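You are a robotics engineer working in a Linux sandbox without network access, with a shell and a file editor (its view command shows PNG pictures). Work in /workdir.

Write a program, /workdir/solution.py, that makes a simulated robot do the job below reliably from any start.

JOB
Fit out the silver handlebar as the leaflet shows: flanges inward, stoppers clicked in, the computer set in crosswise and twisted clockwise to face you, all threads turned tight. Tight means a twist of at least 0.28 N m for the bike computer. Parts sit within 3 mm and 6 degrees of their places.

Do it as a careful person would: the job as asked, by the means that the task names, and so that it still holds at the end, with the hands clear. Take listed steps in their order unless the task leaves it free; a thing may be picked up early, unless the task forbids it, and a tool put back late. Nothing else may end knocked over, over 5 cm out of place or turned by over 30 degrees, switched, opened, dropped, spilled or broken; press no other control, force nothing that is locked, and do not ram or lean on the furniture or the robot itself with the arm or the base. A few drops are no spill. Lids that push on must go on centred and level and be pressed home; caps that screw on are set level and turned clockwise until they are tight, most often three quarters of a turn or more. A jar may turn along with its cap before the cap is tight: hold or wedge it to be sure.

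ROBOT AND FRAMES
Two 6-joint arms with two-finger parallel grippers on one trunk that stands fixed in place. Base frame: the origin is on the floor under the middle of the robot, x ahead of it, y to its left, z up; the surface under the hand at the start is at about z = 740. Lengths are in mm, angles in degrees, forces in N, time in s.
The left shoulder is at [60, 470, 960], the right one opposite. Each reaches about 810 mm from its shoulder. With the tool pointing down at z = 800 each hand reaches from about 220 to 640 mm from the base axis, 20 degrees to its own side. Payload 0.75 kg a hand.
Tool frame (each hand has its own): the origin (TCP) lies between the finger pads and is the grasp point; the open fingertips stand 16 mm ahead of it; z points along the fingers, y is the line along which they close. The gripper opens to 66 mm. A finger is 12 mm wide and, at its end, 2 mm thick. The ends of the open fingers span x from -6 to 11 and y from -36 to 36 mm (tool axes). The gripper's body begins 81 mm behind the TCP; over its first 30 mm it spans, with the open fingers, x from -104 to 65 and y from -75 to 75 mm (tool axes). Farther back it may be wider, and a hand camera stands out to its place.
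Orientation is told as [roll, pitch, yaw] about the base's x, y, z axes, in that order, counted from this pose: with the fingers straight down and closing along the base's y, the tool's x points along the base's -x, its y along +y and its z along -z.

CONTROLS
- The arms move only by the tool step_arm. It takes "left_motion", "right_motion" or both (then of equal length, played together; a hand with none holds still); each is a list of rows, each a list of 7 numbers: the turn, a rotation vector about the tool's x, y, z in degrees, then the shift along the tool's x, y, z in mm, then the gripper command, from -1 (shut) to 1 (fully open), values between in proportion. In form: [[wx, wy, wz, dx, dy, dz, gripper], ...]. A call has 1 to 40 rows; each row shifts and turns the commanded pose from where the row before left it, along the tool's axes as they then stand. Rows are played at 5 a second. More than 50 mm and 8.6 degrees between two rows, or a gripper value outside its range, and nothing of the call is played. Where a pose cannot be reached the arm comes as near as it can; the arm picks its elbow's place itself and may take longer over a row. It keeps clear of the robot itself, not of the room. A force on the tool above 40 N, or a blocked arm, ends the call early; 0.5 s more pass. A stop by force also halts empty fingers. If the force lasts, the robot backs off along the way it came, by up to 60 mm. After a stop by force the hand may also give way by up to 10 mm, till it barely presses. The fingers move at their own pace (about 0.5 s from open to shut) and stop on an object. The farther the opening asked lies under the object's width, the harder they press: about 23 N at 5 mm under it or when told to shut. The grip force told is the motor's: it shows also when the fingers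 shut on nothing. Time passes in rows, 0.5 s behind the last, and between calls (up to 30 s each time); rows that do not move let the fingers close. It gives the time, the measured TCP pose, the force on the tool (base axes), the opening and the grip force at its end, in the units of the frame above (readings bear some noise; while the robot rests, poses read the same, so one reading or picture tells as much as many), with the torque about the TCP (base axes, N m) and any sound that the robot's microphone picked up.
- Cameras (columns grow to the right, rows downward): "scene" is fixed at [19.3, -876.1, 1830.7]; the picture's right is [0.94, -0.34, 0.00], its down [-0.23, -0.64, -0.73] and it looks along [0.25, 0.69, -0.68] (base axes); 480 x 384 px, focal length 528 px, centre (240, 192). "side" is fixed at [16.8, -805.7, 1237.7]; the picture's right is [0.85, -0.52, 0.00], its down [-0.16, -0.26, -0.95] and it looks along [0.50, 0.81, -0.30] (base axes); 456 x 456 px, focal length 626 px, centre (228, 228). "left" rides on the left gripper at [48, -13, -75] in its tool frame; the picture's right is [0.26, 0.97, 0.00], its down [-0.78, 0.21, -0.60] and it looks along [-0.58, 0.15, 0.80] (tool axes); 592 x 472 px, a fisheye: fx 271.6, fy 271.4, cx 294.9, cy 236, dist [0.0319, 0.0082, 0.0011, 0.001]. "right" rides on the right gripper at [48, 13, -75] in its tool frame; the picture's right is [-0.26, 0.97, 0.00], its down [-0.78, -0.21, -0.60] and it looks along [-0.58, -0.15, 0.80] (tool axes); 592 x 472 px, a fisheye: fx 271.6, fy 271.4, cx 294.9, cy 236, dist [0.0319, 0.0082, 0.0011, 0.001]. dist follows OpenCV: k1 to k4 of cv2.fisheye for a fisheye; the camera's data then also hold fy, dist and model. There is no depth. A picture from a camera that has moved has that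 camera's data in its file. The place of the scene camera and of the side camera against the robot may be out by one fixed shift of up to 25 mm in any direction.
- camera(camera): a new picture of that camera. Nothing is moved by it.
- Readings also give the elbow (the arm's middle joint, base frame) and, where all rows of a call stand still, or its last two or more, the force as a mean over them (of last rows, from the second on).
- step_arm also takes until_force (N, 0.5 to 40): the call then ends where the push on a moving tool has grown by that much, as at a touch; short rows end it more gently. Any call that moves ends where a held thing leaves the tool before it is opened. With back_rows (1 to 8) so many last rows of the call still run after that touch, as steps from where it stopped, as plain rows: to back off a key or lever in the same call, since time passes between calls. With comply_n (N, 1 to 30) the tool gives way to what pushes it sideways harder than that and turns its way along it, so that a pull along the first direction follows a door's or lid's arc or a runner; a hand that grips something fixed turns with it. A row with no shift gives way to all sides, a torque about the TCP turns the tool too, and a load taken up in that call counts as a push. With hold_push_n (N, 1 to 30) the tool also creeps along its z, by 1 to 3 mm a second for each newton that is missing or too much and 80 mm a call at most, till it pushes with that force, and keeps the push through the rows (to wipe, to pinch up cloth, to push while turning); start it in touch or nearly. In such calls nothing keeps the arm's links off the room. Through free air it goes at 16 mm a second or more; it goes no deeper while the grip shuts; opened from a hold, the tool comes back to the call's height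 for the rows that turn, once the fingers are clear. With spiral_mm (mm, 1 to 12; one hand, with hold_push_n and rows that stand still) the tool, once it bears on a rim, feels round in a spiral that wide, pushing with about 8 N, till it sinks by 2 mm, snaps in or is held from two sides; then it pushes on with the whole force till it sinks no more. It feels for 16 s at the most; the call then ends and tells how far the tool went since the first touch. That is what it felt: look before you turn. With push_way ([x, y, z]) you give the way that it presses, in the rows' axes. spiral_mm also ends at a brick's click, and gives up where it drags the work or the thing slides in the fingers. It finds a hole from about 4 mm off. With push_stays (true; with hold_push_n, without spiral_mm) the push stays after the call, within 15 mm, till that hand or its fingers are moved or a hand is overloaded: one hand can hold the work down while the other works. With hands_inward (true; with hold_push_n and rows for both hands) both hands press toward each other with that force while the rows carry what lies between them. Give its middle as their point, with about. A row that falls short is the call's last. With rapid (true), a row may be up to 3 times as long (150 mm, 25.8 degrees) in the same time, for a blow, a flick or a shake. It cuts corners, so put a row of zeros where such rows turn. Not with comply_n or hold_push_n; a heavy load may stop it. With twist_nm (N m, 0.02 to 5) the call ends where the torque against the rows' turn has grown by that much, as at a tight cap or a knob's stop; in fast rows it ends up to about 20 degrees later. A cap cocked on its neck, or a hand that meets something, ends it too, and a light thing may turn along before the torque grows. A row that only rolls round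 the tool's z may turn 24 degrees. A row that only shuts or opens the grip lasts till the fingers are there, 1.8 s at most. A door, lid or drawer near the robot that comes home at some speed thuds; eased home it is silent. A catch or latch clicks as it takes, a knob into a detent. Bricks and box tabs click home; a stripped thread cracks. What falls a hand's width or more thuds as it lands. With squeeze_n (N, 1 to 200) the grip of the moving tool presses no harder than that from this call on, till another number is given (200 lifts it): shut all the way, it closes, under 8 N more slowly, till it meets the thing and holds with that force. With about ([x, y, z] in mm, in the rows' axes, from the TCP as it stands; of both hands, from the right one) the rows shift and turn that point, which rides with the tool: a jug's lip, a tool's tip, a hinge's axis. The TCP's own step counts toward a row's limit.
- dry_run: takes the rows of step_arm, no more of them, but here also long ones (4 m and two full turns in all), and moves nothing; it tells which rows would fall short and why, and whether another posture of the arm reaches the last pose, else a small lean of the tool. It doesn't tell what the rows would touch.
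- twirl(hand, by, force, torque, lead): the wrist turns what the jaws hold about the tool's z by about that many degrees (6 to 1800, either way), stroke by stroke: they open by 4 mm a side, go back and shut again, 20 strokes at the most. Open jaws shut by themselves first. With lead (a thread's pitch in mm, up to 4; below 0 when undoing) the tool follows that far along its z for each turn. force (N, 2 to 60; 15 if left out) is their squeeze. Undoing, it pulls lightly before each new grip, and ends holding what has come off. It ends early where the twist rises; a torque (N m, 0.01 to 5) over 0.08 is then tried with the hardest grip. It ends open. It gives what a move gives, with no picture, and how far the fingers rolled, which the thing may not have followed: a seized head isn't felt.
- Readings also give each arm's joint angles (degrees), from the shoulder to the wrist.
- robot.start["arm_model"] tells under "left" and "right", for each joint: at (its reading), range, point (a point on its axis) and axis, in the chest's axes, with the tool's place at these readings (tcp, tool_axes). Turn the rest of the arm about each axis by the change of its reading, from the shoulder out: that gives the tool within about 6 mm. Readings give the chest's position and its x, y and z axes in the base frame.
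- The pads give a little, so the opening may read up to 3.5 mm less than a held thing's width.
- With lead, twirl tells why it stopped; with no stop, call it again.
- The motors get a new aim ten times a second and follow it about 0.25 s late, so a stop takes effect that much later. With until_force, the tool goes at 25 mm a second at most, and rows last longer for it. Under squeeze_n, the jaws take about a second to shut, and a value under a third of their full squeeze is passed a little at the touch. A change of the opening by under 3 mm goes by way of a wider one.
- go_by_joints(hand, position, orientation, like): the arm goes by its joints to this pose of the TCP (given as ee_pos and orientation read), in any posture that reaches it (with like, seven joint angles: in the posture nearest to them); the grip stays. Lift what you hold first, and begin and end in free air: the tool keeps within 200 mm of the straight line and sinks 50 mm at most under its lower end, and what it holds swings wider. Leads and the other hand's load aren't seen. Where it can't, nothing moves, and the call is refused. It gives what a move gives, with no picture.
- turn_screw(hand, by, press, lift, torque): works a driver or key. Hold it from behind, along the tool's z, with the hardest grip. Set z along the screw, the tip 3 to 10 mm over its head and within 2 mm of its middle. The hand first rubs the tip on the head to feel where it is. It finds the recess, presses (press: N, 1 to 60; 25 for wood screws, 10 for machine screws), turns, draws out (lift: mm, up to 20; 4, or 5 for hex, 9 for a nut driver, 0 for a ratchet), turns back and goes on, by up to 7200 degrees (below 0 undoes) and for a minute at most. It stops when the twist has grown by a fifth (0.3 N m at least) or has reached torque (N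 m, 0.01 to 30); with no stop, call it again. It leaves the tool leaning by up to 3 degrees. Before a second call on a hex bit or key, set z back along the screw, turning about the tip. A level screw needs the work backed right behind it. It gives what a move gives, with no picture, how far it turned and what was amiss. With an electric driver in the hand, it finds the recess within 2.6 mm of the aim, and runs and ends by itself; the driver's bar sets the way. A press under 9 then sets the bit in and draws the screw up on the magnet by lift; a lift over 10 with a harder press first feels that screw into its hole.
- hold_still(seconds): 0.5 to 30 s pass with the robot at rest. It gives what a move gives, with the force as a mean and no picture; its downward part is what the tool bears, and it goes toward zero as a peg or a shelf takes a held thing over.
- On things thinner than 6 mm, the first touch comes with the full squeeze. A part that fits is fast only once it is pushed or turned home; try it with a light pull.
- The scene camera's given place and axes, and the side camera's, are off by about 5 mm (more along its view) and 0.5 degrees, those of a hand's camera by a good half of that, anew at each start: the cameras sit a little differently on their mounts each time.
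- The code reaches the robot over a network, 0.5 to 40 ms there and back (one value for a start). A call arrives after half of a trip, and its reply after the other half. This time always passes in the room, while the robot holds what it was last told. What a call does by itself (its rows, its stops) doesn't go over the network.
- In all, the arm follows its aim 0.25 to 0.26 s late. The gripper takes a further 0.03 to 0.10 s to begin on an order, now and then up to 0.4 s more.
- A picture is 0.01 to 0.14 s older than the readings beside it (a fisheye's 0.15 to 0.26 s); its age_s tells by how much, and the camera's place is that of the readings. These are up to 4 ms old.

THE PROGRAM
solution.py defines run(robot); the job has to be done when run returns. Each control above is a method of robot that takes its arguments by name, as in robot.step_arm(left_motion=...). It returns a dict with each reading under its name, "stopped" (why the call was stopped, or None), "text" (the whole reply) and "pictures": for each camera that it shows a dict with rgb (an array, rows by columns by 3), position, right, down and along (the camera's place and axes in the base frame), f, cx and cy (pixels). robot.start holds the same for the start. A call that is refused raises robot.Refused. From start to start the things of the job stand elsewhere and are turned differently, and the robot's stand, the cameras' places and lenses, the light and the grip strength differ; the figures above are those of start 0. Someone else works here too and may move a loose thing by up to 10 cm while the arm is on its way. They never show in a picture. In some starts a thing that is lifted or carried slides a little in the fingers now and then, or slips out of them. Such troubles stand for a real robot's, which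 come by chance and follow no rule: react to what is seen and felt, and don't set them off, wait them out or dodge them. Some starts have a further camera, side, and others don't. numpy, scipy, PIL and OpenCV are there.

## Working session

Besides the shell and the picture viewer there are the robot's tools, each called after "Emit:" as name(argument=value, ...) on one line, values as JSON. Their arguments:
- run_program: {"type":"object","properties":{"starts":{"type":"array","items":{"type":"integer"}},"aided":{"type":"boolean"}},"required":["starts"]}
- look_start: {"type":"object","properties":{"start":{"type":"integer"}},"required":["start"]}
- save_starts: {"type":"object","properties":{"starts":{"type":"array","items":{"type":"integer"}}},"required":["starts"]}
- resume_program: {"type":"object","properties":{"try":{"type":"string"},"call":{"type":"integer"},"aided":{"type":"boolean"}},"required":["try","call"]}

Start 0 reads:
time_s: 0.0
left_ee_pos: [356.7, 463.1, 1073.3]
left_orientation: [0.0, 1.1, 0.0]
left_force: [0.0, -0.2, 0.4]
left_wrist_torque: [0.01, -0.01, -0.01]
left_width: 66.0
left_finger_force: 0.0
left_joint angles: [1.3, -11.1, 0.0, 99.7, 0.1, 92.6, 1.2]
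left_elbow: [61.7, 470.7, 1265.7]
right_ee_pos: [394.6, -471.2, 1034.1]
right_orientation: [-0.1, 1.1, 0.1]
right_force: [0.2, -0.2, -0.2]
right_wrist_torque: [0.03, -0.01, 0.01]
right_width: 65.8
right_finger_force: 0.1
right_joint angles: [-0.2, -3.7, 0.0, 99.4, -0.1, 85.5, -0.3]
right_elbow: [98.9, -465.8, 1262.5]
chest position: [0.0, -0.1, 960.0]
chest axes: [[1.0, 0.0, 0.0], [0.0, 1.0, 0.0], [0.0, 0.0, 1.0]]
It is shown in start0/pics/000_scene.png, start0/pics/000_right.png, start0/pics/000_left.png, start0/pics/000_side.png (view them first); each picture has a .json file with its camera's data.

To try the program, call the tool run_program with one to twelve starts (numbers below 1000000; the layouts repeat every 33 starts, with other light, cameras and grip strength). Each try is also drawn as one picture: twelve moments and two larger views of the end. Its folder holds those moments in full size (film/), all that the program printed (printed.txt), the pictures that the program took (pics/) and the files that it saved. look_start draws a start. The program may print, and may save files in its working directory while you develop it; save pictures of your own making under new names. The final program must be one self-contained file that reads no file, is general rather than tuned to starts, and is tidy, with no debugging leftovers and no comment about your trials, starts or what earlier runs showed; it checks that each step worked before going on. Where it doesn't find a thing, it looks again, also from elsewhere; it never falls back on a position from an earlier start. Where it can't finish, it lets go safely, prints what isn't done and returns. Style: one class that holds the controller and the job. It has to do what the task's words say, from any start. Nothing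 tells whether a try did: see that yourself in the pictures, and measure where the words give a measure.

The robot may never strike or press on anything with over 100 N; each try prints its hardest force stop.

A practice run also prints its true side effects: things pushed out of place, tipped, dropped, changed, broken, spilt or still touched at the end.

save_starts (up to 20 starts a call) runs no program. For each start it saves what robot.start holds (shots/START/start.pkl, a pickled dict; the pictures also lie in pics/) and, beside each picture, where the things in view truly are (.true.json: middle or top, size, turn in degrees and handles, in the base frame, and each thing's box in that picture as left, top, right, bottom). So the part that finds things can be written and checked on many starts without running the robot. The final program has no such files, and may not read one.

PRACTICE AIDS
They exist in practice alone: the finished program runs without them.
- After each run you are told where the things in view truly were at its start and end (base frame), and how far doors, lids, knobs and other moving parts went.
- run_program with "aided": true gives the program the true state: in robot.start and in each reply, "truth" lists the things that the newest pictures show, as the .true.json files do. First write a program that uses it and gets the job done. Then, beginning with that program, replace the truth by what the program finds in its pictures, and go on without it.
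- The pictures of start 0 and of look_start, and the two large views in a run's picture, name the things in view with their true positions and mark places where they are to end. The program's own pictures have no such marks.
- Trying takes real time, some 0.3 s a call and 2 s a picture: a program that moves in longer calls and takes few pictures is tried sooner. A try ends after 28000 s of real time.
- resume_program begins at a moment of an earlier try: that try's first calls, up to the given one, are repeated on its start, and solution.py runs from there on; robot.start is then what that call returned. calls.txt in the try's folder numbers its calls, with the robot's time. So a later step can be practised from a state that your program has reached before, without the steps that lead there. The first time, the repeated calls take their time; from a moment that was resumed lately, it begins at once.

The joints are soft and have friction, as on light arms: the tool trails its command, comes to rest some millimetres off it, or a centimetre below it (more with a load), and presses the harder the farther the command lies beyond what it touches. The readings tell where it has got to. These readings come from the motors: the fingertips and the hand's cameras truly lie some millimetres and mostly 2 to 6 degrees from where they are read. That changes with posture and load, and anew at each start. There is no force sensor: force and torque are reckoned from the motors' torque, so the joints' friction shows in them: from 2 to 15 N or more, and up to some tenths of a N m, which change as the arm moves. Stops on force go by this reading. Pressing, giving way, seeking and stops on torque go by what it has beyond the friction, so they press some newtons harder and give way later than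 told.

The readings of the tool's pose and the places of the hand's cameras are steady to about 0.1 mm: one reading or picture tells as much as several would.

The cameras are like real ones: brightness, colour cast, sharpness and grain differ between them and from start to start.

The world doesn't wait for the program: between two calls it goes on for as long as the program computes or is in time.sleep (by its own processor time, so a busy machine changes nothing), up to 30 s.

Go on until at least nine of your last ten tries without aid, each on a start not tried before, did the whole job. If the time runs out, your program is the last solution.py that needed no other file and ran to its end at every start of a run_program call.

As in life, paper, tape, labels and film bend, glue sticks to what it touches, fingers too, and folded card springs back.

```bash
cd /workdir; ls -laR . | head -50; cat start0/pics/*.json; nproc; free -g; python3 -c "import numpy, scipy, cv2, PIL; print(numpy.__version__, scipy.__version__, cv2.__version__, PIL.__version__)"; pip list 2>/dev/null
```

```text
.:
total 16
drwxr-xr-x  4 agent agent 4096 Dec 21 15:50 .
drwxr-xr-x 22 root  root  4096 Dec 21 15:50 ..
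drwxr-xr-x  2 agent agent 4096 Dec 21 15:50 pics
drwxr-xr-x  3 agent agent 4096 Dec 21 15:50 start0

./pics:
total 8
drwxr-xr-x 2 agent agent 4096 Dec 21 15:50 .
drwxr-xr-x 4 agent agent 4096 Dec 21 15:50 ..

./start0:
total 12
drwxr-xr-x 3 agent agent 4096 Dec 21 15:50 .
drwxr-xr-x 4 agent agent 4096 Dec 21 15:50 ..
drwxr-xr-x 2 agent agent 4096 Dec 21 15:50 pics

./start0/pics:
total 1296
drwxr-xr-x 2 agent agent   4096 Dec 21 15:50 .
drwxr-xr-x 3 agent agent   4096 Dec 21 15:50 ..
-rw-r--r-- 1 agent agent    269 Jan  1  1970 000_left.json
-rw-r--r-- 1 agent agent 340516 Jan  1  1970 000_left.png
-rw-r--r-- 1 agent agent    273 Jan  1  1970 000_right.json
-rw-r--r-- 1 agent agent 357851 Jan  1  1970 000_right.png
-rw-r--r-- 1 agent agent    193 Jan  1  1970 000_scene.json
-rw-r--r-- 1 agent agent 288082 Jan  1  1970 000_scene.png
-rw-r--r-- 1 agent agent    196 Jan  1  1970 000_side.json
-rw-r--r-- 1 agent agent 306624 Jan  1  1970 000_side.png
{"position": [308.9, 450.2, 1149.4], "right": [-0.2559, 0.9667, 0.0047], "down": [0.787, 0.2055, 0.5817], "along": [0.5614, 0.1525, -0.8134], "f": 271.6, "cx": 294.9, "cy": 236.0, "fy": 271.4, "dist": [0.0319, 0.0082, 0.0011, 0.001], "model": "fisheye", "age_s": 0.239}{"position": [347.8, -458.7, 1109.2], "right": [0.2555, 0.9668, -0.0053], "down": [0.7865, -0.2046, 0.5827], "along": [0.5623, -0.1531, -0.8126], "f": 271.6, "cx": 294.9, "cy": 236.0, "fy": 271.4, "dist": [0.0319, 0.0082, 0.0011, 0.001], "model": "fisheye", "age_s": 0.185}{"position": [19.3, -876.1, 1830.7], "right": [0.94, -0.3411, 0.0], "down": [-0.2318, -0.639, -0.7335], "along": [0.2502, 0.6895, -0.6797], "f": 527.5, "cx": 240.0, "cy": 192.0, "age_s": 0.026}{"position": [16.8, -805.7, 1237.7], "right": [0.8539, -0.5204, 0.0], "down": [-0.1555, -0.2551, -0.9543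], "along": [0.4967, 0.8149, -0.2988], "f": 626.4, "cx": 228.0, "cy": 228.0, "age_s": 0.018}2
               total        used        free      shared  buff/cache   available
Mem:               3           0           3           0           0           3
Swap:              0           0           0
2.3.5 1.16.1 4.12.0 12.3.0
```

View /workdir/start0/pics/000_scene.png

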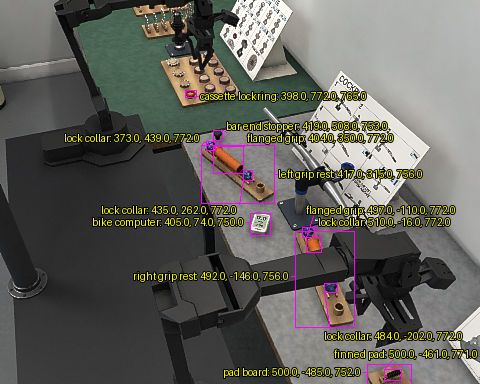

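View /workdir/start0/pics/000_right.png

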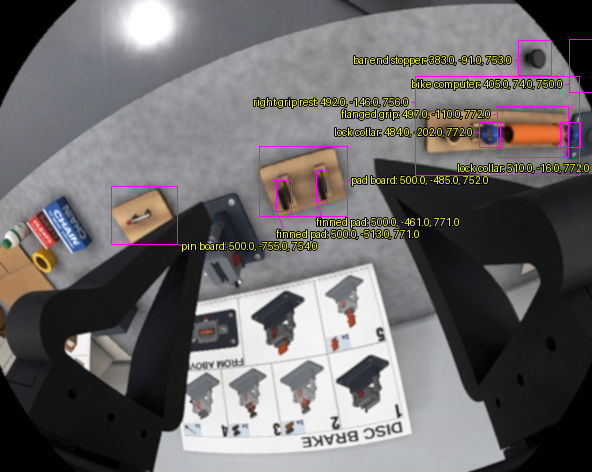

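View /workdir/start0/pics/000_left.png

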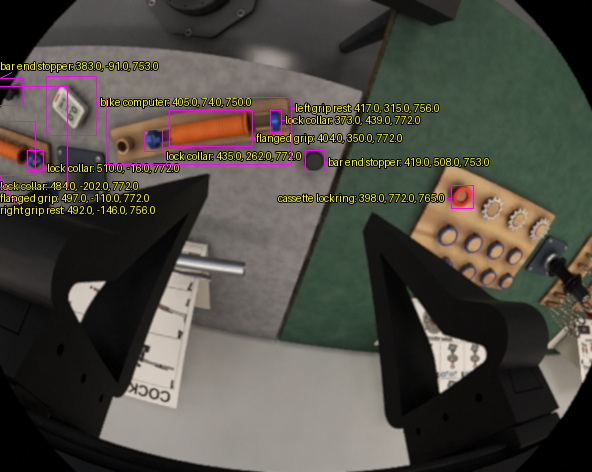

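View /workdir/start0/pics/000_side.png

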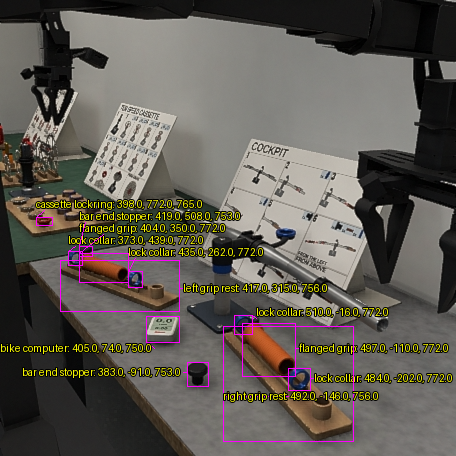

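Emit:
save_starts(starts=[0,1,2,3,4,5,6,7,8,9,10,11,12,13,14,15,16,17,18,19])

```text
shots/0: start.pkl, pics/000_scene.true.json, pics/000_right.true.json, pics/000_left.true.json, pics/000_side.true.json
shots/1: start.pkl, pics/000_scene.true.json, pics/000_right.true.json, pics/000_left.true.json, pics/000_side.true.json
shots/2: start.pkl, pics/000_scene.true.json, pics/000_right.true.json, pics/000_left.true.json, pics/000_side.true.json
shots/3: start.pkl, pics/000_scene.true.json, pics/000_right.true.json, pics/000_left.true.json, pics/000_side.true.json
shots/4: start.pkl, pics/000_scene.true.json, pics/000_right.true.json, pics/000_left.true.json, pics/000_side.true.json
shots/5: start.pkl, pics/000_scene.true.json, pics/000_right.true.json, pics/000_left.true.json, pics/000_side.true.json
shots/6: start.pkl, pics/000_scene.true.json, pics/000_right.true.json, pics/000_left.true.json, pics/000_side.true.json
shots/7: start.pkl, pics/000_scene.true.json, pics/000_right.true.json, pics/000_left.true.json, pics/000_side.true.json
shots/8: start.pkl, pics/000_scene.true.json, pics/000_right.true.json, pics/000_left.true.json, pics/000_side.true.json
shots/9: start.pkl, pics/000_scene.true.json, pics/000_right.true.json, pics/000_left.true.json, pics/000_side.true.json
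shots/10: start.pkl, pics/000_scene.true.json, pics/000_right.true.json, pics/000_left.true.json, pics/000_side.true.json
shots/11: start.pkl, pics/000_scene.true.json, pics/000_right.true.json, pics/000_left.true.json, pics/000_side.true.json
shots/12: start.pkl, pics/000_scene.true.json, pics/000_right.true.json, pics/000_left.true.json, pics/000_side.true.json
shots/13: start.pkl, pics/000_scene.true.json, pics/000_right.true.json, pics/000_left.true.json, pics/000_side.true.json
shots/14: start.pkl, pics/000_scene.true.json, pics/000_right.true.json, pics/000_left.true.json, pics/000_side.true.json
shots/15: start.pkl, pics/000_scene.true.json, pics/000_right.true.json, pics/000_left.true.json, pics/000_side.true.json
shots/16: start.pkl, pics/000_scene.true.json, pics/000_right.true.json, pics/000_left.true.json, pics/000_side.true.json
shots/17: start.pkl, pics/000_scene.true.json, pics/000_right.true.json, pics/000_left.true.json, pics/000_side.true.json
shots/18: start.pkl, pics/000_scene.true.json, pics/000_right.true.json, pics/000_left.true.json, pics/000_side.true.json
shots/19: start.pkl, pics/000_scene.true.json, pics/000_right.true.json, pics/000_left.true.json, pics/000_side.true.json
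```

Emit:
look_start(start=1)

```text
time_s: 0.0
left_ee_pos: [390.1, 279.0, 1073.4]
left_orientation: [0.6, 1.1, -0.2]
left_force: [-0.2, -1.1, -0.2]
left_wrist_torque: [-0.04, 0.03, 0.02]
left_width: 66.1
left_finger_force: 0.1
left_joint angles: [30.0, 5.1, 0.0, 81.1, 0.1, 95.0, 29.8]
left_elbow: [137.2, 428.4, 1253.1]
right_ee_pos: [284.3, -47.6, 1056.4]
right_orientation: [-1.2, 0.6, 0.3]
right_force: [0.1, -0.4, 0.6]
right_wrist_torque: [0.05, 0.02, 0.02]
right_width: 65.9
right_finger_force: 0.1
right_joint angles: [62.0, 26.6, 0.0, 52.9, 0.0, 101.8, 61.7]
right_elbow: [148.7, -305.1, 1199.8]
chest position: [-0.2, -0.3, 960.0]
chest axes: [[1.0, 0.0, 0.0], [0.0, 1.0, 0.0], [0.0, 0.0, 1.0]]
pictures: runs/002_start1/pics/000_scene.png, runs/002_start1/pics/000_right.png, runs/002_start1/pics/000_left.png, runs/002_start1/pics/000_side.png
```

```bash
cd /workdir; ls -R shots/0; cat shots/0/pics/000_side.true.json; echo; cat shots/0/pics/000_scene.true.json; echo; python3 -c "
import pickle
s=pickle.load(open('shots/0/start.pkl','rb'))
for k,v in s.items():
    if k=='pictures':
        for c,p in v.items(): print(c,{a:(b if a!='rgb' else b.shape) for a,b in p.items()})
    else: print(k,':',v)
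"
```

```text
shots/0:
pics
start.pkl

shots/0/pics:
000_left.json
000_left.png
000_left.true.json
000_right.json
000_right.png
000_right.true.json
000_scene.json
000_scene.png
000_scene.true.json
000_side.json
000_side.png
000_side.true.json
{"time_s": 0.0, "things": [{"name": "lock collar", "centre": [373.0, 439.0, 772.0], "size": [30.0, 30.0, 9.0], "yaw": -162.0, "tilt": 90, "foot_top_z": [757.0, 787.0], "box": [68, 251, 82, 265]}, {"name": "lock collar", "centre": [435.0, 262.0, 772.0], "size": [30.0, 30.0, 9.0], "yaw": 19.0, "tilt": 90, "foot_top_z": [757.0, 787.0], "box": [128, 271, 142, 287]}, {"name": "flanged grip", "centre": [404.0, 350.0, 772.0], "size": [38.0, 38.0, 114.0], "yaw": 15.0, "tilt": 90, "foot_top_z": [753.0, 791.0], "box": [79, 253, 128, 282]}, {"name": "lock collar", "centre": [510.0, -16.0, 772.0], "size": [30.0, 30.0, 9.0], "yaw": 171.0, "tilt": 90, "foot_top_z": [757.0, 787.0], "box": [234, 315, 252, 334]}, {"name": "lock collar", "centre": [484.0, -202.0, 772.0], "size": [30.0, 30.0, 9.0], "yaw": -8.0, "tilt": 90, "foot_top_z": [757.0, 787.0], "box": [288, 368, 310, 390]}, {"name": "flanged grip", "centre": [497.0, -110.0, 772.0], "size": [38.0, 38.0, 114.0], "yaw": -12.0, "tilt": 90, "foot_top_z": [753.0, 791.0], "box": [242, 323, 295, 376]}, {"name": "bar end stopper", "centre": [419.0, 508.0, 753.0], "size": [30.0, 30.0, 27.0], "yaw": -96.0, "tilt": 0, "foot_top_z": [740.0, 767.0], "box": [79, 246, 92, 256]}, {"name": "bar end stopper", "centre": [383.0, -91.0, 753.0], "size": [30.0, 30.0, 27.0], "yaw": -2.0, "tilt": 0, "foot_top_z": [740.0, 767.0], "box": [187, 362, 208, 386]}, {"name": "bike computer", "centre": [405.0, 74.0, 750.0], "size": [46.0, 70.0, 20.0], "yaw": -35.0, "tilt": 0, "foot_top_z": [740.0, 760.0], "box": [146, 316, 179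, 342]}, {"name": "finned pad", "centre": [500.0, -461.0, 771.0], "size": [11.0, 36.0, 39.0], "yaw": -90.0, "tilt": 1, "foot_top_z": [752.0, 791.0]}, {"name": "finned pad", "centre": [500.0, -513.0, 771.0], "size": [11.0, 36.0, 39.0], "yaw": -90.0, "tilt": 1, "foot_top_z": [752.0, 791.0]}, {"name": "pad board", "centre": [500.0, -485.0, 752.0], "size": [110.0, 80.0, 24.0], "yaw": -90.0, "tilt": 0, "foot_top_z": [740.0, 764.0]}, {"name": "left grip rest", "centre": [417.0, 315.0, 756.0], "size": [300.0, 60.0, 33.0], "yaw": -71.0, "tilt": 0, "foot_top_z": [740.0, 773.0], "box": [60, 260, 179, 311]}, {"name": "pin board", "centre": [500.0, -755.0, 754.0], "size": [110.0, 130.0, 28.0], "yaw": -90.0, "tilt": 0, "foot_top_z": [740.0, 768.0]}, {"name": "cassette lockring", "centre": [398.0, 772.0, 765.0], "size": [40.0, 40.0, 10.0], "yaw": -90.0, "tilt": 0, "foot_top_z": [760.0, 770.0], "box": [36, 217, 52, 225]}, {"name": "right grip rest", "centre": [492.0, -146.0, 756.0], "size": [300.0, 60.0, 33.0], "yaw": -98.0, "tilt": 0, "foot_top_z": [740.0, 773.0], "box": [223, 326, 353, 441]}]}
{"time_s": 0.0, "things": [{"name": "lock collar", "centre": [373.0, 439.0, 772.0], "size": [30.0, 30.0, 9.0], "yaw": -162.0, "tilt": 90, "foot_top_z": [757.0, 787.0], "box": [206, 141, 215, 150]}, {"name": "lock collar", "centre": [435.0, 262.0, 772.0], "size": [30.0, 30.0, 9.0], "yaw": 19.0, "tilt": 90, "foot_top_z": [757.0, 787.0], "box": [243, 170, 252, 180]}, {"name": "flanged grip", "centre": [404.0, 350.0, 772.0], "size": [38.0, 38.0, 114.0], "yaw": 15.0, "tilt": 90, "foot_top_z": [753.0, 791.0], "box": [213, 146, 243, 173]}, {"name": "lock collar", "centre": [510.0, -16.0, 772.0], "size": [30.0, 30.0, 9.0], "yaw": 171.0, "tilt": 90, "foot_top_z": [757.0, 787.0], "box": [302, 227, 314, 237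]}, {"name": "lock collar", "centre": [484.0, -202.0, 772.0], "size": [30.0, 30.0, 9.0], "yaw": -8.0, "tilt": 90, "foot_top_z": [757.0, 787.0], "box": [324, 283, 337, 292]}, {"name": "flanged grip", "centre": [497.0, -110.0, 772.0], "size": [38.0, 38.0, 114.0], "yaw": -12.0, "tilt": 90, "foot_top_z": [753.0, 791.0], "box": [306, 237, 321, 252]}, {"name": "bar end stopper", "centre": [419.0, 508.0, 753.0], "size": [30.0, 30.0, 27.0], "yaw": -96.0, "tilt": 0, "foot_top_z": [740.0, 767.0], "box": [213, 130, 222, 140]}, {"name": "bar end stopper", "centre": [383.0, -91.0, 753.0], "size": [30.0, 30.0, 27.0], "yaw": -2.0, "tilt": 0, "foot_top_z": [740.0, 767.0]}, {"name": "bike computer", "centre": [405.0, 74.0, 750.0], "size": [46.0, 70.0, 20.0], "yaw": -35.0, "tilt": 0, "foot_top_z": [740.0, 760.0], "box": [250, 213, 270, 235]}, {"name": "finned pad", "centre": [500.0, -461.0, 771.0], "size": [11.0, 36.0, 39.0], "yaw": -90.0, "tilt": 1, "foot_top_z": [752.0, 791.0], "box": [384, 369, 401, 380]}, {"name": "finned pad", "centre": [500.0, -513.0, 771.0], "size": [11.0, 36.0, 39.0], "yaw": -90.0, "tilt": 1, "foot_top_z": [752.0, 791.0]}, {"name": "pad board", "centre": [500.0, -485.0, 752.0], "size": [110.0, 80.0, 24.0], "yaw": -90.0, "tilt": 0, "foot_top_z": [740.0, 764.0], "box": [367, 364, 411, 384]}, {"name": "left grip rest", "centre": [417.0, 315.0, 756.0], "size": [300.0, 60.0, 33.0], "yaw": -71.0, "tilt": 0, "foot_top_z": [740.0, 773.0], "box": [201, 145, 274, 203]}, {"name": "pin board", "centre": [500.0, -755.0, 754.0], "size": [110.0, 130.0, 28.0], "yaw": -90.0, "tilt": 0, "foot_top_z": [740.0, 768.0]}, {"name": "cassette lockring", "centre": [398.0, 772.0, 765.0], "size": [40.0, 40.0, 10.0], "yaw": -90.0, "tilt": 0, "foot_top_z": [760.0, 770.0], "box": [185, 90, 196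, 97]}, {"name": "right grip rest", "centre": [492.0, -146.0, 756.0], "size": [300.0, 60.0, 33.0], "yaw": -98.0, "tilt": 0, "foot_top_z": [740.0, 773.0], "box": [295, 231, 354, 327]}]}
stopped : None
text : time_s: 0.0
left_ee_pos: [356.7, 463.1, 1073.3]
left_orientation: [0.0, 1.1, 0.0]
left_force: [0.0, -0.2, 0.4]
left_wrist_torque: [0.01, -0.01, -0.01]
left_width: 66.0
left_finger_force: 0.0
left_joint angles: [1.3, -11.1, 0.0, 99.7, 0.1, 92.6, 1.2]
left_elbow: [61.7, 470.7, 1265.7]
right_ee_pos: [394.6, -471.2, 1034.1]
right_orientation: [-0.1, 1.1, 0.1]
right_force: [0.2, -0.2, -0.2]
right_wrist_torque: [0.03, -0.01, 0.01]
right_width: 65.8
right_finger_force: 0.1
right_joint angles: [-0.2, -3.7, 0.0, 99.4, -0.1, 85.5, -0.3]
right_elbow: [98.9, -465.8, 1262.5]
chest position: [0.0, -0.1, 960.0]
chest axes: [[1.0, 0.0, 0.0], [0.0, 1.0, 0.0], [0.0, 0.0, 1.0]]
time_s : 0.0
left_ee_pos : [356.7, 463.1, 1073.3]
left_orientation : [0.0, 1.1, 0.0]
left_force : [0.0, -0.2, 0.4]
left_wrist_torque : [0.01, -0.01, -0.01]
left_width : 66.0
left_finger_force : 0.0
left_joint angles : [1.3, -11.1, 0.0, 99.7, 0.1, 92.6, 1.2]
left_elbow : [61.7, 470.7, 1265.7]
right_ee_pos : [394.6, -471.2, 1034.1]
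right_orientation : [-0.1, 1.1, 0.1]
right_force : [0.2, -0.2, -0.2]
right_wrist_torque : [0.03, -0.01, 0.01]
right_width : 65.8
right_finger_force : 0.1
right_joint angles : [-0.2, -3.7, 0.0, 99.4, -0.1, 85.5, -0.3]
right_elbow : [98.9, -465.8, 1262.5]
chest position : [0.0, -0.1, 960.0]
chest axes : [[1.0, 0.0, 0.0], [0.0, 1.0, 0.0], [0.0, 0.0, 1.0]]
scene {'position': array([  19.3, -876.1, 1830.7]), 'right': array([ 0.94  , -0.3411,  0.    ]), 'down': array([-0.2318, -0.639 , -0.7335]), 'along': array([ 0.2502,  0.6895, -0.6797]), 'f': 527.5, 'cx': 240.0, 'cy': 192.0, 'age_s': 0.026, 'rgb': (384, 480, 3)}
right {'position': array([ 347.8, -458.7, 1109.2]), 'right': array([ 0.2555,  0.9668, -0.0053]), 'down': array([ 0.7865, -0.2046,  0.5827]), 'along': array([ 0.5623, -0.1531, -0.8126]), 'f': 271.6, 'cx': 294.9, 'cy': 236.0, 'fy': 271.4, 'dist': array([0.0319, 0.0082, 0.0011, 0.001 ]), 'model': 'fisheye', 'age_s': 0.185, 'rgb': (472, 592, 3)}
left {'position': array([ 308.9,  450.2, 1149.4]), 'right': array([-0.2559,  0.9667,  0.0047]), 'down': array([0.787 , 0.2055, 0.5817]), 'along': array([ 0.5614,  0.1525, -0.8134]), 'f': 271.6, 'cx': 294.9, 'cy': 236.0, 'fy': 271.4, 'dist': array([0.0319, 0.0082, 0.0011, 0.001 ]), 'model': 'fisheye', 'age_s': 0.239, 'rgb': (472, 592, 3)}
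side {'position': array([  16.8, -805.7, 1237.7]), 'right': array([ 0.8539, -0.5204,  0.    ]), 'down': array([-0.1555, -0.2551, -0.9543]), 'along': array([ 0.4967,  0.8149, -0.2988]), 'f': 626.4, 'cx': 228.0, 'cy': 228.0, 'age_s': 0.018, 'rgb': (456, 456, 3)}
arm_model : {'left': {'at': [1.28, -11.06, 0.0, 99.68, 0.06, 92.56, 1.25], 'range': [[-175.0, 175.0], [-104.0, 70.0], [0.0, 0.0], [2.0, 178.0], [-175.0, 175.0], [-105.0, 126.0], [-175.0, 175.0]], 'point': [[60.0, 470.0, -48.0], [60.0, 470.0, 0.0], [60.0, 470.0, 0.0], [60.9, 470.0, 305.9], [260.8, 465.5, 310.7], [360.7, 463.3, 313.1], [358.6, 463.2, 208.3]], 'axis': [[0.0, 0.0, -1.0], [0.0223, 0.9998, 0.0], [0.0, 0.0, 0.0], [0.0223, 0.9998, 0.0], [-0.9995, 0.0223, -0.024], [0.0223, 0.9998, -0.0011], [0.0207, 0.0007, 0.9998]], 'slides': [False, False, False, False, False, False, False], 'tcp': [356.7, 463.2, 113.4], 'tool_axes': [[-0.9998, -0.0002, 0.0199], [-0.0002, 1.0, -0.0006], [-0.0199, -0.0007, -0.9998]]}, 'right': {'at': [-0.17, -3.73, 0.0, 99.36, -0.06, 85.5, -0.27], 'range': [[-175.0, 175.0], [-104.0, 70.0], [0.0, 0.0], [2.0, 178.0], [-175.0, 175.0], [-105.0, 126.0], [-175.0, 175.0]], 'point': [[60.0, -470.0, -48.1], [60.0, -470.0, 0.0], [60.0, -470.0, 0.0], [99.9, -470.1, 303.2], [298.9, -470.7, 283.6], [398.5, -471.0, 273.8], [396.4, -471.1, 169.1]], 'axis': [[0.0, 0.0, 1.0], [0.003, 1.0, 0.0], [0.0, 0.0, 0.0], [0.003, 1.0, 0.0], [0.9952, -0.003, -0.0981], [0.0029, 1.0, -0.001], [-0.0196, -0.001, -0.9998]], 'slides': [False, False, False, False, False, False, False], 'tcp': [394.6, -471.2, 74.1], 'tool_axes': [[-0.9998, -0.001, 0.0188], [-0.001, 1.0, -0.0009], [-0.0188, -0.001, -0.9998]]}}
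```

View /workdir/runs/002_start1/pics/000_scene.png

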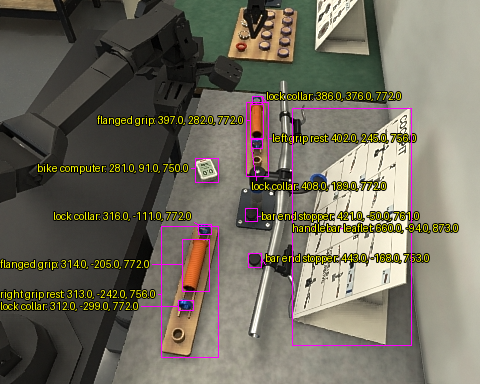

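View /workdir/runs/002_start1/pics/000_side.png

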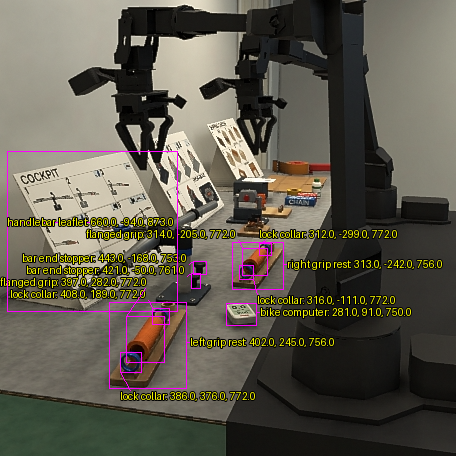

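Emit:
save_starts(starts=[20,21,22,23,24,25,26,27,28,29,30,31,32,33,34,35])

```text
shots/20: start.pkl, pics/000_scene.true.json, pics/000_right.true.json, pics/000_left.true.json, pics/000_side.true.json
shots/21: start.pkl, pics/000_scene.true.json, pics/000_right.true.json, pics/000_left.true.json, pics/000_side.true.json
shots/22: start.pkl, pics/000_scene.true.json, pics/000_right.true.json, pics/000_left.true.json, pics/000_side.true.json
shots/23: start.pkl, pics/000_scene.true.json, pics/000_right.true.json, pics/000_left.true.json, pics/000_side.true.json
shots/24: start.pkl, pics/000_scene.true.json, pics/000_right.true.json, pics/000_left.true.json, pics/000_side.true.json
shots/25: start.pkl, pics/000_scene.true.json, pics/000_right.true.json, pics/000_left.true.json, pics/000_side.true.json
shots/26: start.pkl, pics/000_scene.true.json, pics/000_right.true.json, pics/000_left.true.json, pics/000_side.true.json
shots/27: start.pkl, pics/000_scene.true.json, pics/000_right.true.json, pics/000_left.true.json, pics/000_side.true.json
shots/28: start.pkl, pics/000_scene.true.json, pics/000_right.true.json, pics/000_left.true.json, pics/000_side.true.json
shots/29: start.pkl, pics/000_scene.true.json, pics/000_right.true.json, pics/000_left.true.json, pics/000_side.true.json
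shots/30: start.pkl, pics/000_scene.true.json, pics/000_right.true.json, pics/000_left.true.json, pics/000_side.true.json
shots/31: start.pkl, pics/000_scene.true.json, pics/000_right.true.json, pics/000_left.true.json, pics/000_side.true.json
shots/32: start.pkl, pics/000_scene.true.json, pics/000_right.true.json, pics/000_left.true.json, pics/000_side.true.json
shots/33: start.pkl, pics/000_scene.true.json, pics/000_right.true.json, pics/000_left.true.json, pics/000_side.true.json
shots/34: start.pkl, pics/000_scene.true.json, pics/000_right.true.json, pics/000_left.true.json, pics/000_side.true.json
shots/35: start.pkl, pics/000_scene.true.json, pics/000_right.true.json, pics/000_left.true.json, pics/000_side.true.json
```

```bash
cd /workdir; mkdir -p view; cat > survey.py <<'E'
import pickle, json, glob, numpy as np, cv2, os
for n in range(36):
    if not os.path.exists(f'shots/{n}'): continue
    s=pickle.load(open(f'shots/{n}/start.pkl','rb'))
    th={}
    for f in glob.glob(f'shots/{n}/pics/*.true.json'):
        for t in json.load(open(f))['things']:
            th[(t['name'],tuple(t['centre']))]=t
    print('==',n,list(s['pictures']), s['left_ee_pos'], s['right_ee_pos'], 'scene',s['pictures']['scene']['position'], s['arm_model']['left']['point'][1])
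    for k in sorted(th):
        if any(w in k[0] for w in ['collar','grip','stopper','computer','handlebar','bar']):
            print('   ',k[0],k[1],th[k]['yaw'],th[k]['tilt'],th[k]['size'])
E
python3 survey.py | head -150
```

```text
== 0 ['scene', 'right', 'left', 'side'] [356.7, 463.1, 1073.3] [394.6, -471.2, 1034.1] scene [  19.3 -876.1 1830.7] [60.0, 470.0, 0.0]
    bar end stopper (383.0, -91.0, 753.0) -2.0 0 [30.0, 30.0, 27.0]
    bar end stopper (419.0, 508.0, 753.0) -96.0 0 [30.0, 30.0, 27.0]
    bike computer (405.0, 74.0, 750.0) -35.0 0 [46.0, 70.0, 20.0]
    flanged grip (404.0, 350.0, 772.0) 15.0 90 [38.0, 38.0, 114.0]
    flanged grip (497.0, -110.0, 772.0) -12.0 90 [38.0, 38.0, 114.0]
    left grip rest (417.0, 315.0, 756.0) -71.0 0 [300.0, 60.0, 33.0]
    lock collar (373.0, 439.0, 772.0) -162.0 90 [30.0, 30.0, 9.0]
    lock collar (435.0, 262.0, 772.0) 19.0 90 [30.0, 30.0, 9.0]
    lock collar (484.0, -202.0, 772.0) -8.0 90 [30.0, 30.0, 9.0]
    lock collar (510.0, -16.0, 772.0) 171.0 90 [30.0, 30.0, 9.0]
    right grip rest (492.0, -146.0, 756.0) -98.0 0 [300.0, 60.0, 33.0]
== 1 ['scene', 'right', 'left', 'side'] [390.1, 279.0, 1073.4] [284.3, -47.6, 1056.4] scene [ 460.5 -608.5 1585.8] [60.0, 470.0, 0.0]
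    bar end stopper (421.0, -50.0, 761.0) 97.0 0 [30.0, 30.0, 27.0]
    bar end stopper (443.0, -168.0, 753.0) 27.0 0 [30.0, 30.0, 27.0]
    bike computer (281.0, 91.0, 750.0) -152.0 0 [46.0, 70.0, 20.0]
    flanged grip (314.0, -205.0, 772.0) -6.0 90 [38.0, 38.0, 114.0]
    flanged grip (397.0, 282.0, 772.0) 2.0 90 [38.0, 38.0, 114.0]
    handlebar leaflet (660.0, -94.0, 873.0) -98.0 0 [420.0, 193.0, 265.0]
    left grip rest (402.0, 245.0, 756.0) -83.0 0 [300.0, 60.0, 33.0]
    lock collar (312.0, -299.0, 772.0) -1.0 90 [30.0, 30.0, 9.0]
    lock collar (316.0, -111.0, 772.0) 177.0 90 [30.0, 30.0, 9.0]
    lock collar (386.0, 376.0, 772.0) -175.0 90 [30.0, 30.0, 9.0]
    lock collar (408.0, 189.0, 772.0) 7.0 90 [30.0, 30.0, 9.0]
    right grip rest (313.0, -242.0, 756.0) -91.0 0 [300.0, 60.0, 33.0]
== 2 ['scene', 'right', 'left', 'side'] [346.5, 68.1, 1035.2] [339.5, -244.7, 1096.8] scene [ 227.9  627.8 1448.6] [60.0, 470.0, 0.0]
    bar end stopper (307.0, 67.0, 753.0) -142.0 0 [30.0, 30.0, 27.0]
    bar end stopper (492.0, -253.0, 753.0) -50.0 0 [30.0, 30.0, 27.0]
    bike computer (311.0, -312.0, 750.0) 15.0 0 [46.0, 70.0, 20.0]
    flanged grip (400.0, -303.0, 772.0) -4.0 90 [38.0, 38.0, 114.0]
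    flanged grip (422.0, 159.0, 772.0) 16.0 90 [38.0, 38.0, 114.0]
    handlebar leaflet (670.0, 3.0, 873.0) -95.0 0 [420.0, 193.0, 265.0]
    left grip rest (435.0, 124.0, 756.0) -69.0 0 [300.0, 60.0, 33.0]
    lock collar (389.0, 247.0, 772.0) -161.0 90 [30.0, 30.0, 9.0]
    lock collar (400.0, -396.0, 772.0) 0.0 90 [30.0, 30.0, 9.0]
    lock collar (400.0, -208.0, 772.0) 179.0 90 [30.0, 30.0, 9.0]
    lock collar (455.0, 71.0, 772.0) 21.0 90 [30.0, 30.0, 9.0]
    right grip rest (400.0, -340.0, 756.0) -90.0 0 [300.0, 60.0, 33.0]
== 3 ['scene', 'right', 'left', 'side'] [335.8, 473.7, 1145.9] [394.8, -469.6, 1034.2] scene [ 162.  -495.6 1727.1] [60.0, 470.0, 0.0]
    bar end stopper (318.0, 387.0, 753.0) -63.0 0 [30.0, 30.0, 27.0]
    bar end stopper (362.0, -248.0, 752.0) -51.0 68 [30.0, 30.0, 27.0]
    bike computer (325.0, 115.0, 750.0) -138.0 0 [46.0, 70.0, 20.0]
    flanged grip (380.0, -113.0, 772.0) -168.0 90 [38.0, 38.0, 114.0]
    flanged grip (423.0, 380.0, 772.0) -5.0 90 [38.0, 38.0, 114.0]
    left grip rest (423.0, 343.0, 756.0) -91.0 0 [300.0, 60.0, 33.0]
    lock collar (361.0, -21.0, 772.0) -172.0 90 [30.0, 30.0, 9.0]
    lock collar (399.0, -205.0, 772.0) -168.0 90 [30.0, 30.0, 9.0]
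    lock collar (422.0, 286.0, 772.0) -1.0 90 [30.0, 30.0, 9.0]
    lock collar (425.0, 474.0, 772.0) 178.0 90 [30.0, 30.0, 9.0]
    right grip rest (387.0, -149.0, 756.0) -78.0 0 [300.0, 60.0, 33.0]
== 4 ['scene', 'right', 'left', 'side'] [367.7, 198.3, 1036.6] [269.1, -106.3, 1065.1] scene [ 559.5 -503.5 1636.2] [60.0, 470.0, 0.0]
    bar end stopper (299.0, -188.0, 753.0) -150.0 0 [30.0, 30.0, 27.0]
    bar end stopper (338.0, -93.0, 753.0) 48.0 0 [30.0, 30.0, 27.0]
    bike computer (476.0, -179.0, 750.0) -172.0 0 [46.0, 70.0, 20.0]
    flanged grip (400.0, -153.0, 772.0) -4.0 90 [38.0, 38.0, 114.0]
    flanged grip (406.0, 301.0, 772.0) -12.0 90 [38.0, 38.0, 114.0]
    left grip rest (401.0, 264.0, 756.0) -97.0 0 [300.0, 60.0, 33.0]
    lock collar (394.0, 208.0, 772.0) -8.0 90 [30.0, 30.0, 9.0]
    lock collar (400.0, -246.0, 772.0) 0.0 90 [30.0, 30.0, 9.0]
    lock collar (400.0, -58.0, 772.0) 179.0 90 [30.0, 30.0, 9.0]
    lock collar (418.0, 395.0, 772.0) 171.0 90 [30.0, 30.0, 9.0]
    right grip rest (400.0, -190.0, 756.0) -90.0 0 [300.0, 60.0, 33.0]
== 5 ['scene', 'right', 'left', 'side'] [316.7, 274.8, 1116.1] [280.4, -69.7, 1088.6] scene [-264.4  374.8 1897.6] [60.0, 470.0, 0.0]
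    bar end stopper (328.0, -410.0, 753.0) -127.0 0 [30.0, 30.0, 27.0]
    bar end stopper (455.0, 160.0, 753.0) 94.0 0 [30.0, 30.0, 27.0]
    bike computer (313.0, 84.0, 750.0) -105.0 0 [46.0, 70.0, 20.0]
    flanged grip (379.0, -145.0, 772.0) 20.0 90 [38.0, 38.0, 114.0]
    flanged grip (400.0, 247.0, 772.0) -4.0 90 [38.0, 38.0, 114.0]
    left grip rest (400.0, 210.0, 756.0) -90.0 0 [300.0, 60.0, 33.0]
    lock collar (340.0, -58.0, 772.0) -157.0 90 [30.0, 30.0, 9.0]
    lock collar (400.0, 154.0, 772.0) 0.0 90 [30.0, 30.0, 9.0]
    lock collar (400.0, 342.0, 772.0) 179.0 90 [30.0, 30.0, 9.0]
    lock collar (417.0, -230.0, 772.0) 24.0 90 [30.0, 30.0, 9.0]
    right grip rest (394.0, -179.0, 756.0) -66.0 0 [300.0, 60.0, 33.0]
== 6 ['scene', 'right', 'left', 'side'] [417.3, 333.8, 1072.2] [282.6, -56.7, 1096.9] scene [ 310.6 -695.7 1488.5] [60.0, 470.0, 0.0]
    bar end stopper (274.0, -368.0, 753.0) 48.0 0 [30.0, 30.0, 27.0]
    bar end stopper (346.0, 400.0, 753.0) -138.0 0 [30.0, 30.0, 27.0]
    bike computer (305.0, -89.0, 750.0) 146.0 0 [46.0, 70.0, 20.0]
    flanged grip (340.0, 242.0, 772.0) -10.0 90 [38.0, 38.0, 114.0]
    flanged grip (408.0, -207.0, 772.0) -1.0 90 [38.0, 38.0, 114.0]
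    handlebar leaflet (658.0, 87.0, 873.0) -83.0 0 [420.0, 193.0, 265.0]
    left grip rest (336.0, 205.0, 756.0) -96.0 0 [300.0, 60.0, 33.0]
    lock collar (330.0, 148.0, 772.0) -6.0 90 [30.0, 30.0, 9.0]
    lock collar (349.0, 336.0, 772.0) 173.0 90 [30.0, 30.0, 9.0]
    lock collar (403.0, -112.0, 772.0) -178.0 90 [30.0, 30.0, 9.0]
    lock collar (414.0, -300.0, 772.0) 3.0 90 [30.0, 30.0, 9.0]
    right grip rest (411.0, -244.0, 756.0) -86.0 0 [300.0, 60.0, 33.0]
== 7 ['scene', 'right', 'left', 'side'] [272.2, 226.5, 1136.2] [284.7, -42.8, 1035.4] scene [ 295.1  681.2 1605. ] [60.0, 470.0, 0.0]
    bar end stopper (312.0, 390.0, 753.0) 116.0 0 [30.0, 30.0, 27.0]
    bar end stopper (368.0, -7.0, 753.0) -70.0 0 [30.0, 30.0, 27.0]
    bike computer (317.0, -180.0, 750.0) 180.0 0 [46.0, 70.0, 20.0]
    flanged grip (421.0, -199.0, 772.0) -9.0 90 [38.0, 38.0, 114.0]
    flanged grip (432.0, 284.0, 772.0) -16.0 90 [38.0, 38.0, 114.0]
    left grip rest (424.0, 248.0, 756.0) -102.0 0 [300.0, 60.0, 33.0]
    lock collar (412.0, 193.0, 772.0) -12.0 90 [30.0, 30.0, 9.0]
    lock collar (414.0, -292.0, 772.0) -4.0 90 [30.0, 30.0, 9.0]
    lock collar (428.0, -105.0, 772.0) 174.0 90 [30.0, 30.0, 9.0]
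    lock collar (451.0, 377.0, 772.0) 167.0 90 [30.0, 30.0, 9.0]
    right grip rest (418.0, -236.0, 756.0) -94.0 0 [300.0, 60.0, 33.0]
== 8 ['scene', 'right', 'left', 'side'] [319.1, 154.0, 1036.8] [326.5, -134.0, 1036.9] scene [ 297.5 -815.6 1426. ] [60.0, 470.0, 0.0]
    bar end stopper (338.0, -459.0, 753.0) 123.0 0 [30.0, 30.0, 27.0]
    bar end stopper (485.0, 142.0, 753.0) -92.0 0 [30.0, 30.0, 27.0]
    bike computer (322.0, -109.0, 750.0) 164.0 0 [46.0, 70.0, 20.0]
    flanged grip (387.0, 234.0, 772.0) -6.0 90 [38.0, 38.0, 114.0]
    flanged grip (470.0, -295.0, 772.0) -9.0 90 [38.0, 38.0, 114.0]
    handlebar leaflet (680.0, -86.0, 873.0) -74.0 0 [420.0, 193.0, 265.0]
    left grip rest (386.0, 197.0, 756.0) -92.0 0 [300.0, 60.0, 33.0]
    lock collar (384.0, 141.0, 772.0) -2.0 90 [30.0, 30.0, 9.0]
    lock collar (389.0, 329.0, 772.0) 177.0 90 [30.0, 30.0, 9.0]
    lock collar (464.0, -389.0, 772.0) -4.0 90 [30.0, 30.0, 9.0]
    lock collar (477.0, -201.0, 772.0) 175.0 90 [30.0, 30.0, 9.0]
    right grip rest (468.0, -332.0, 756.0) -94.0 0 [300.0, 60.0, 33.0]
== 9 ['scene', 'right', 'left', 'side'] [262.7, 122.1, 1065.4] [309.7, -171.1, 1061.4] scene [  75.2 1229.2 1866.9] [60.0, 470.0, 0.0]
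    bar end stopper (464.0, -264.0, 753.0) -67.0 0 [30.0, 30.0, 27.0]
    bar end stopper (497.0, 60.0, 753.0) 2.0 0 [30.0, 30.0, 27.0]
    bike computer (309.0, -197.0, 750.0) -154.0 0 [46.0, 70.0, 20.0]
    flanged grip (385.0, 152.0, 772.0) -27.0 90 [38.0, 38.0, 114.0]
    flanged grip (400.0, -253.0, 772.0) -4.0 90 [38.0, 38.0, 114.0]
    left grip rest (370.0, 118.0, 756.0) -113.0 0 [300.0, 60.0, 33.0]
    lock collar (349.0, 66.0, 772.0) -23.0 90 [30.0, 30.0, 9.0]
    lock collar (400.0, -346.0, 772.0) 0.0 90 [30.0, 30.0, 9.0]
    lock collar (400.0, -158.0, 772.0) 179.0 90 [30.0, 30.0, 9.0]
    lock collar (421.0, 239.0, 772.0) 156.0 90 [30.0, 30.0, 9.0]
    right grip rest (400.0, -290.0, 756.0) -90.0 0 [300.0, 60.0, 33.0]
== 10 ['scene', 'right', 'left', 'side'] [296.4, 194.9, 1099.3] [343.3, -80.8, 1035.2] scene [ 538.   673.1 1491.2] [60.0, 470.0, 0.0]
    bar end stopper (420.0, -213.0, 753.0) 149.0 0 [30.0, 30.0, 27.0]
    bar end stopper (426.0, 59.0, 753.0) -125.0 0 [30.0, 30.0, 27.0]
    bike computer (300.0, -3.0, 750.0) 61.0 0 [46.0, 70.0, 20.0]
    flanged grip (342.0, -217.0, 772.0) -1.0 90 [38.0, 38.0, 114.0]
    flanged grip (399.0, 290.0, 772.0) 12.0 90 [38.0, 38.0, 114.0]
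    handlebar leaflet (679.0, 42.0, 873.0) -88.0 0 [420.0, 193.0, 265.0]
    left grip rest (410.0, 254.0, 756.0) -73.0 0 [300.0, 60.0, 33.0]
    lock collar (336.0, -123.0, 772.0) -177.0 90 [30.0, 30.0, 9.0]
    lock collar (348.0, -311.0, 772.0) 4.0 90 [30.0, 30.0, 9.0]
    lock collar (372.0, 380.0, 772.0) -165.0 90 [30.0, 30.0, 9.0]
    lock collar (426.0, 200.0, 772.0) 17.0 90 [30.0, 30.0, 9.0]
    right grip rest (344.0, -254.0, 756.0) -86.0 0 [300.0, 60.0, 33.0]
== 11 ['scene', 'right', 'left', 'side'] [324.2, 140.6, 1036.4] [270.3, -103.6, 1064.7] scene [ 115.  -732.1 1504.1] [60.0, 470.0, 0.0]
    bar end stopper (354.0, -349.0, 753.0) 9.0 0 [30.0, 30.0, 27.0]
    bar end stopper (464.0, 304.0, 753.0) 92.0 0 [30.0, 30.0, 27.0]
    bike computer (367.0, -123.0, 750.0) -35.0 0 [46.0, 70.0, 20.0]
    flanged grip (393.0, 131.0, 772.0) -12.0 90 [38.0, 38.0, 114.0]
    flanged grip (451.0, -313.0, 772.0) 2.0 90 [38.0, 38.0, 114.0]
    left grip rest (388.0, 95.0, 756.0) -98.0 0 [300.0, 60.0, 33.0]
    lock collar (380.0, 39.0, 772.0) -8.0 90 [30.0, 30.0, 9.0]
    lock collar (406.0, 225.0, 772.0) 171.0 90 [30.0, 30.0, 9.0]
    lock collar (440.0, -219.0, 772.0) -175.0 90 [30.0, 30.0, 9.0]
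    lock collar (462.0, -406.0, 772.0) 7.0 90 [30.0, 30.0, 9.0]
    right grip rest (456.0, -350.0, 756.0) -83.0 0 [300.0, 60.0, 33.0]
== 12 ['scene', 'right', 'left', 'side'] [322.6, 146.0, 1037.0] [341.5, -86.4, 1035.6] scene [ 708.7  524.  1587.8] [60.0, 470.0, 0.0]Traceback (most recent call last):
  File "/workdir/survey.py", line 9, in <module>
    print('==',n,list(s['pictures']), s['left_ee_pos'], s['right_ee_pos'], 'scene',s['pictures']['scene']['position'], s['arm_model']['left']['point'][1])
    ~~~~~^^^^^^^^^^^^^^^^^^^^^^^^^^^^^^^^^^^^^^^^^^^^^^^^^^^^^^^^^^^^^^^^^^^^^^^^^^^^^^^^^^^^^^^^^^^^^^^^^^^^^^^^^^^^^^^^^^^^^^^^^^^^^^^^^^^^^^^^^^^^^^^^^
BrokenPipeError: [Errno 32] Broken pipe
```

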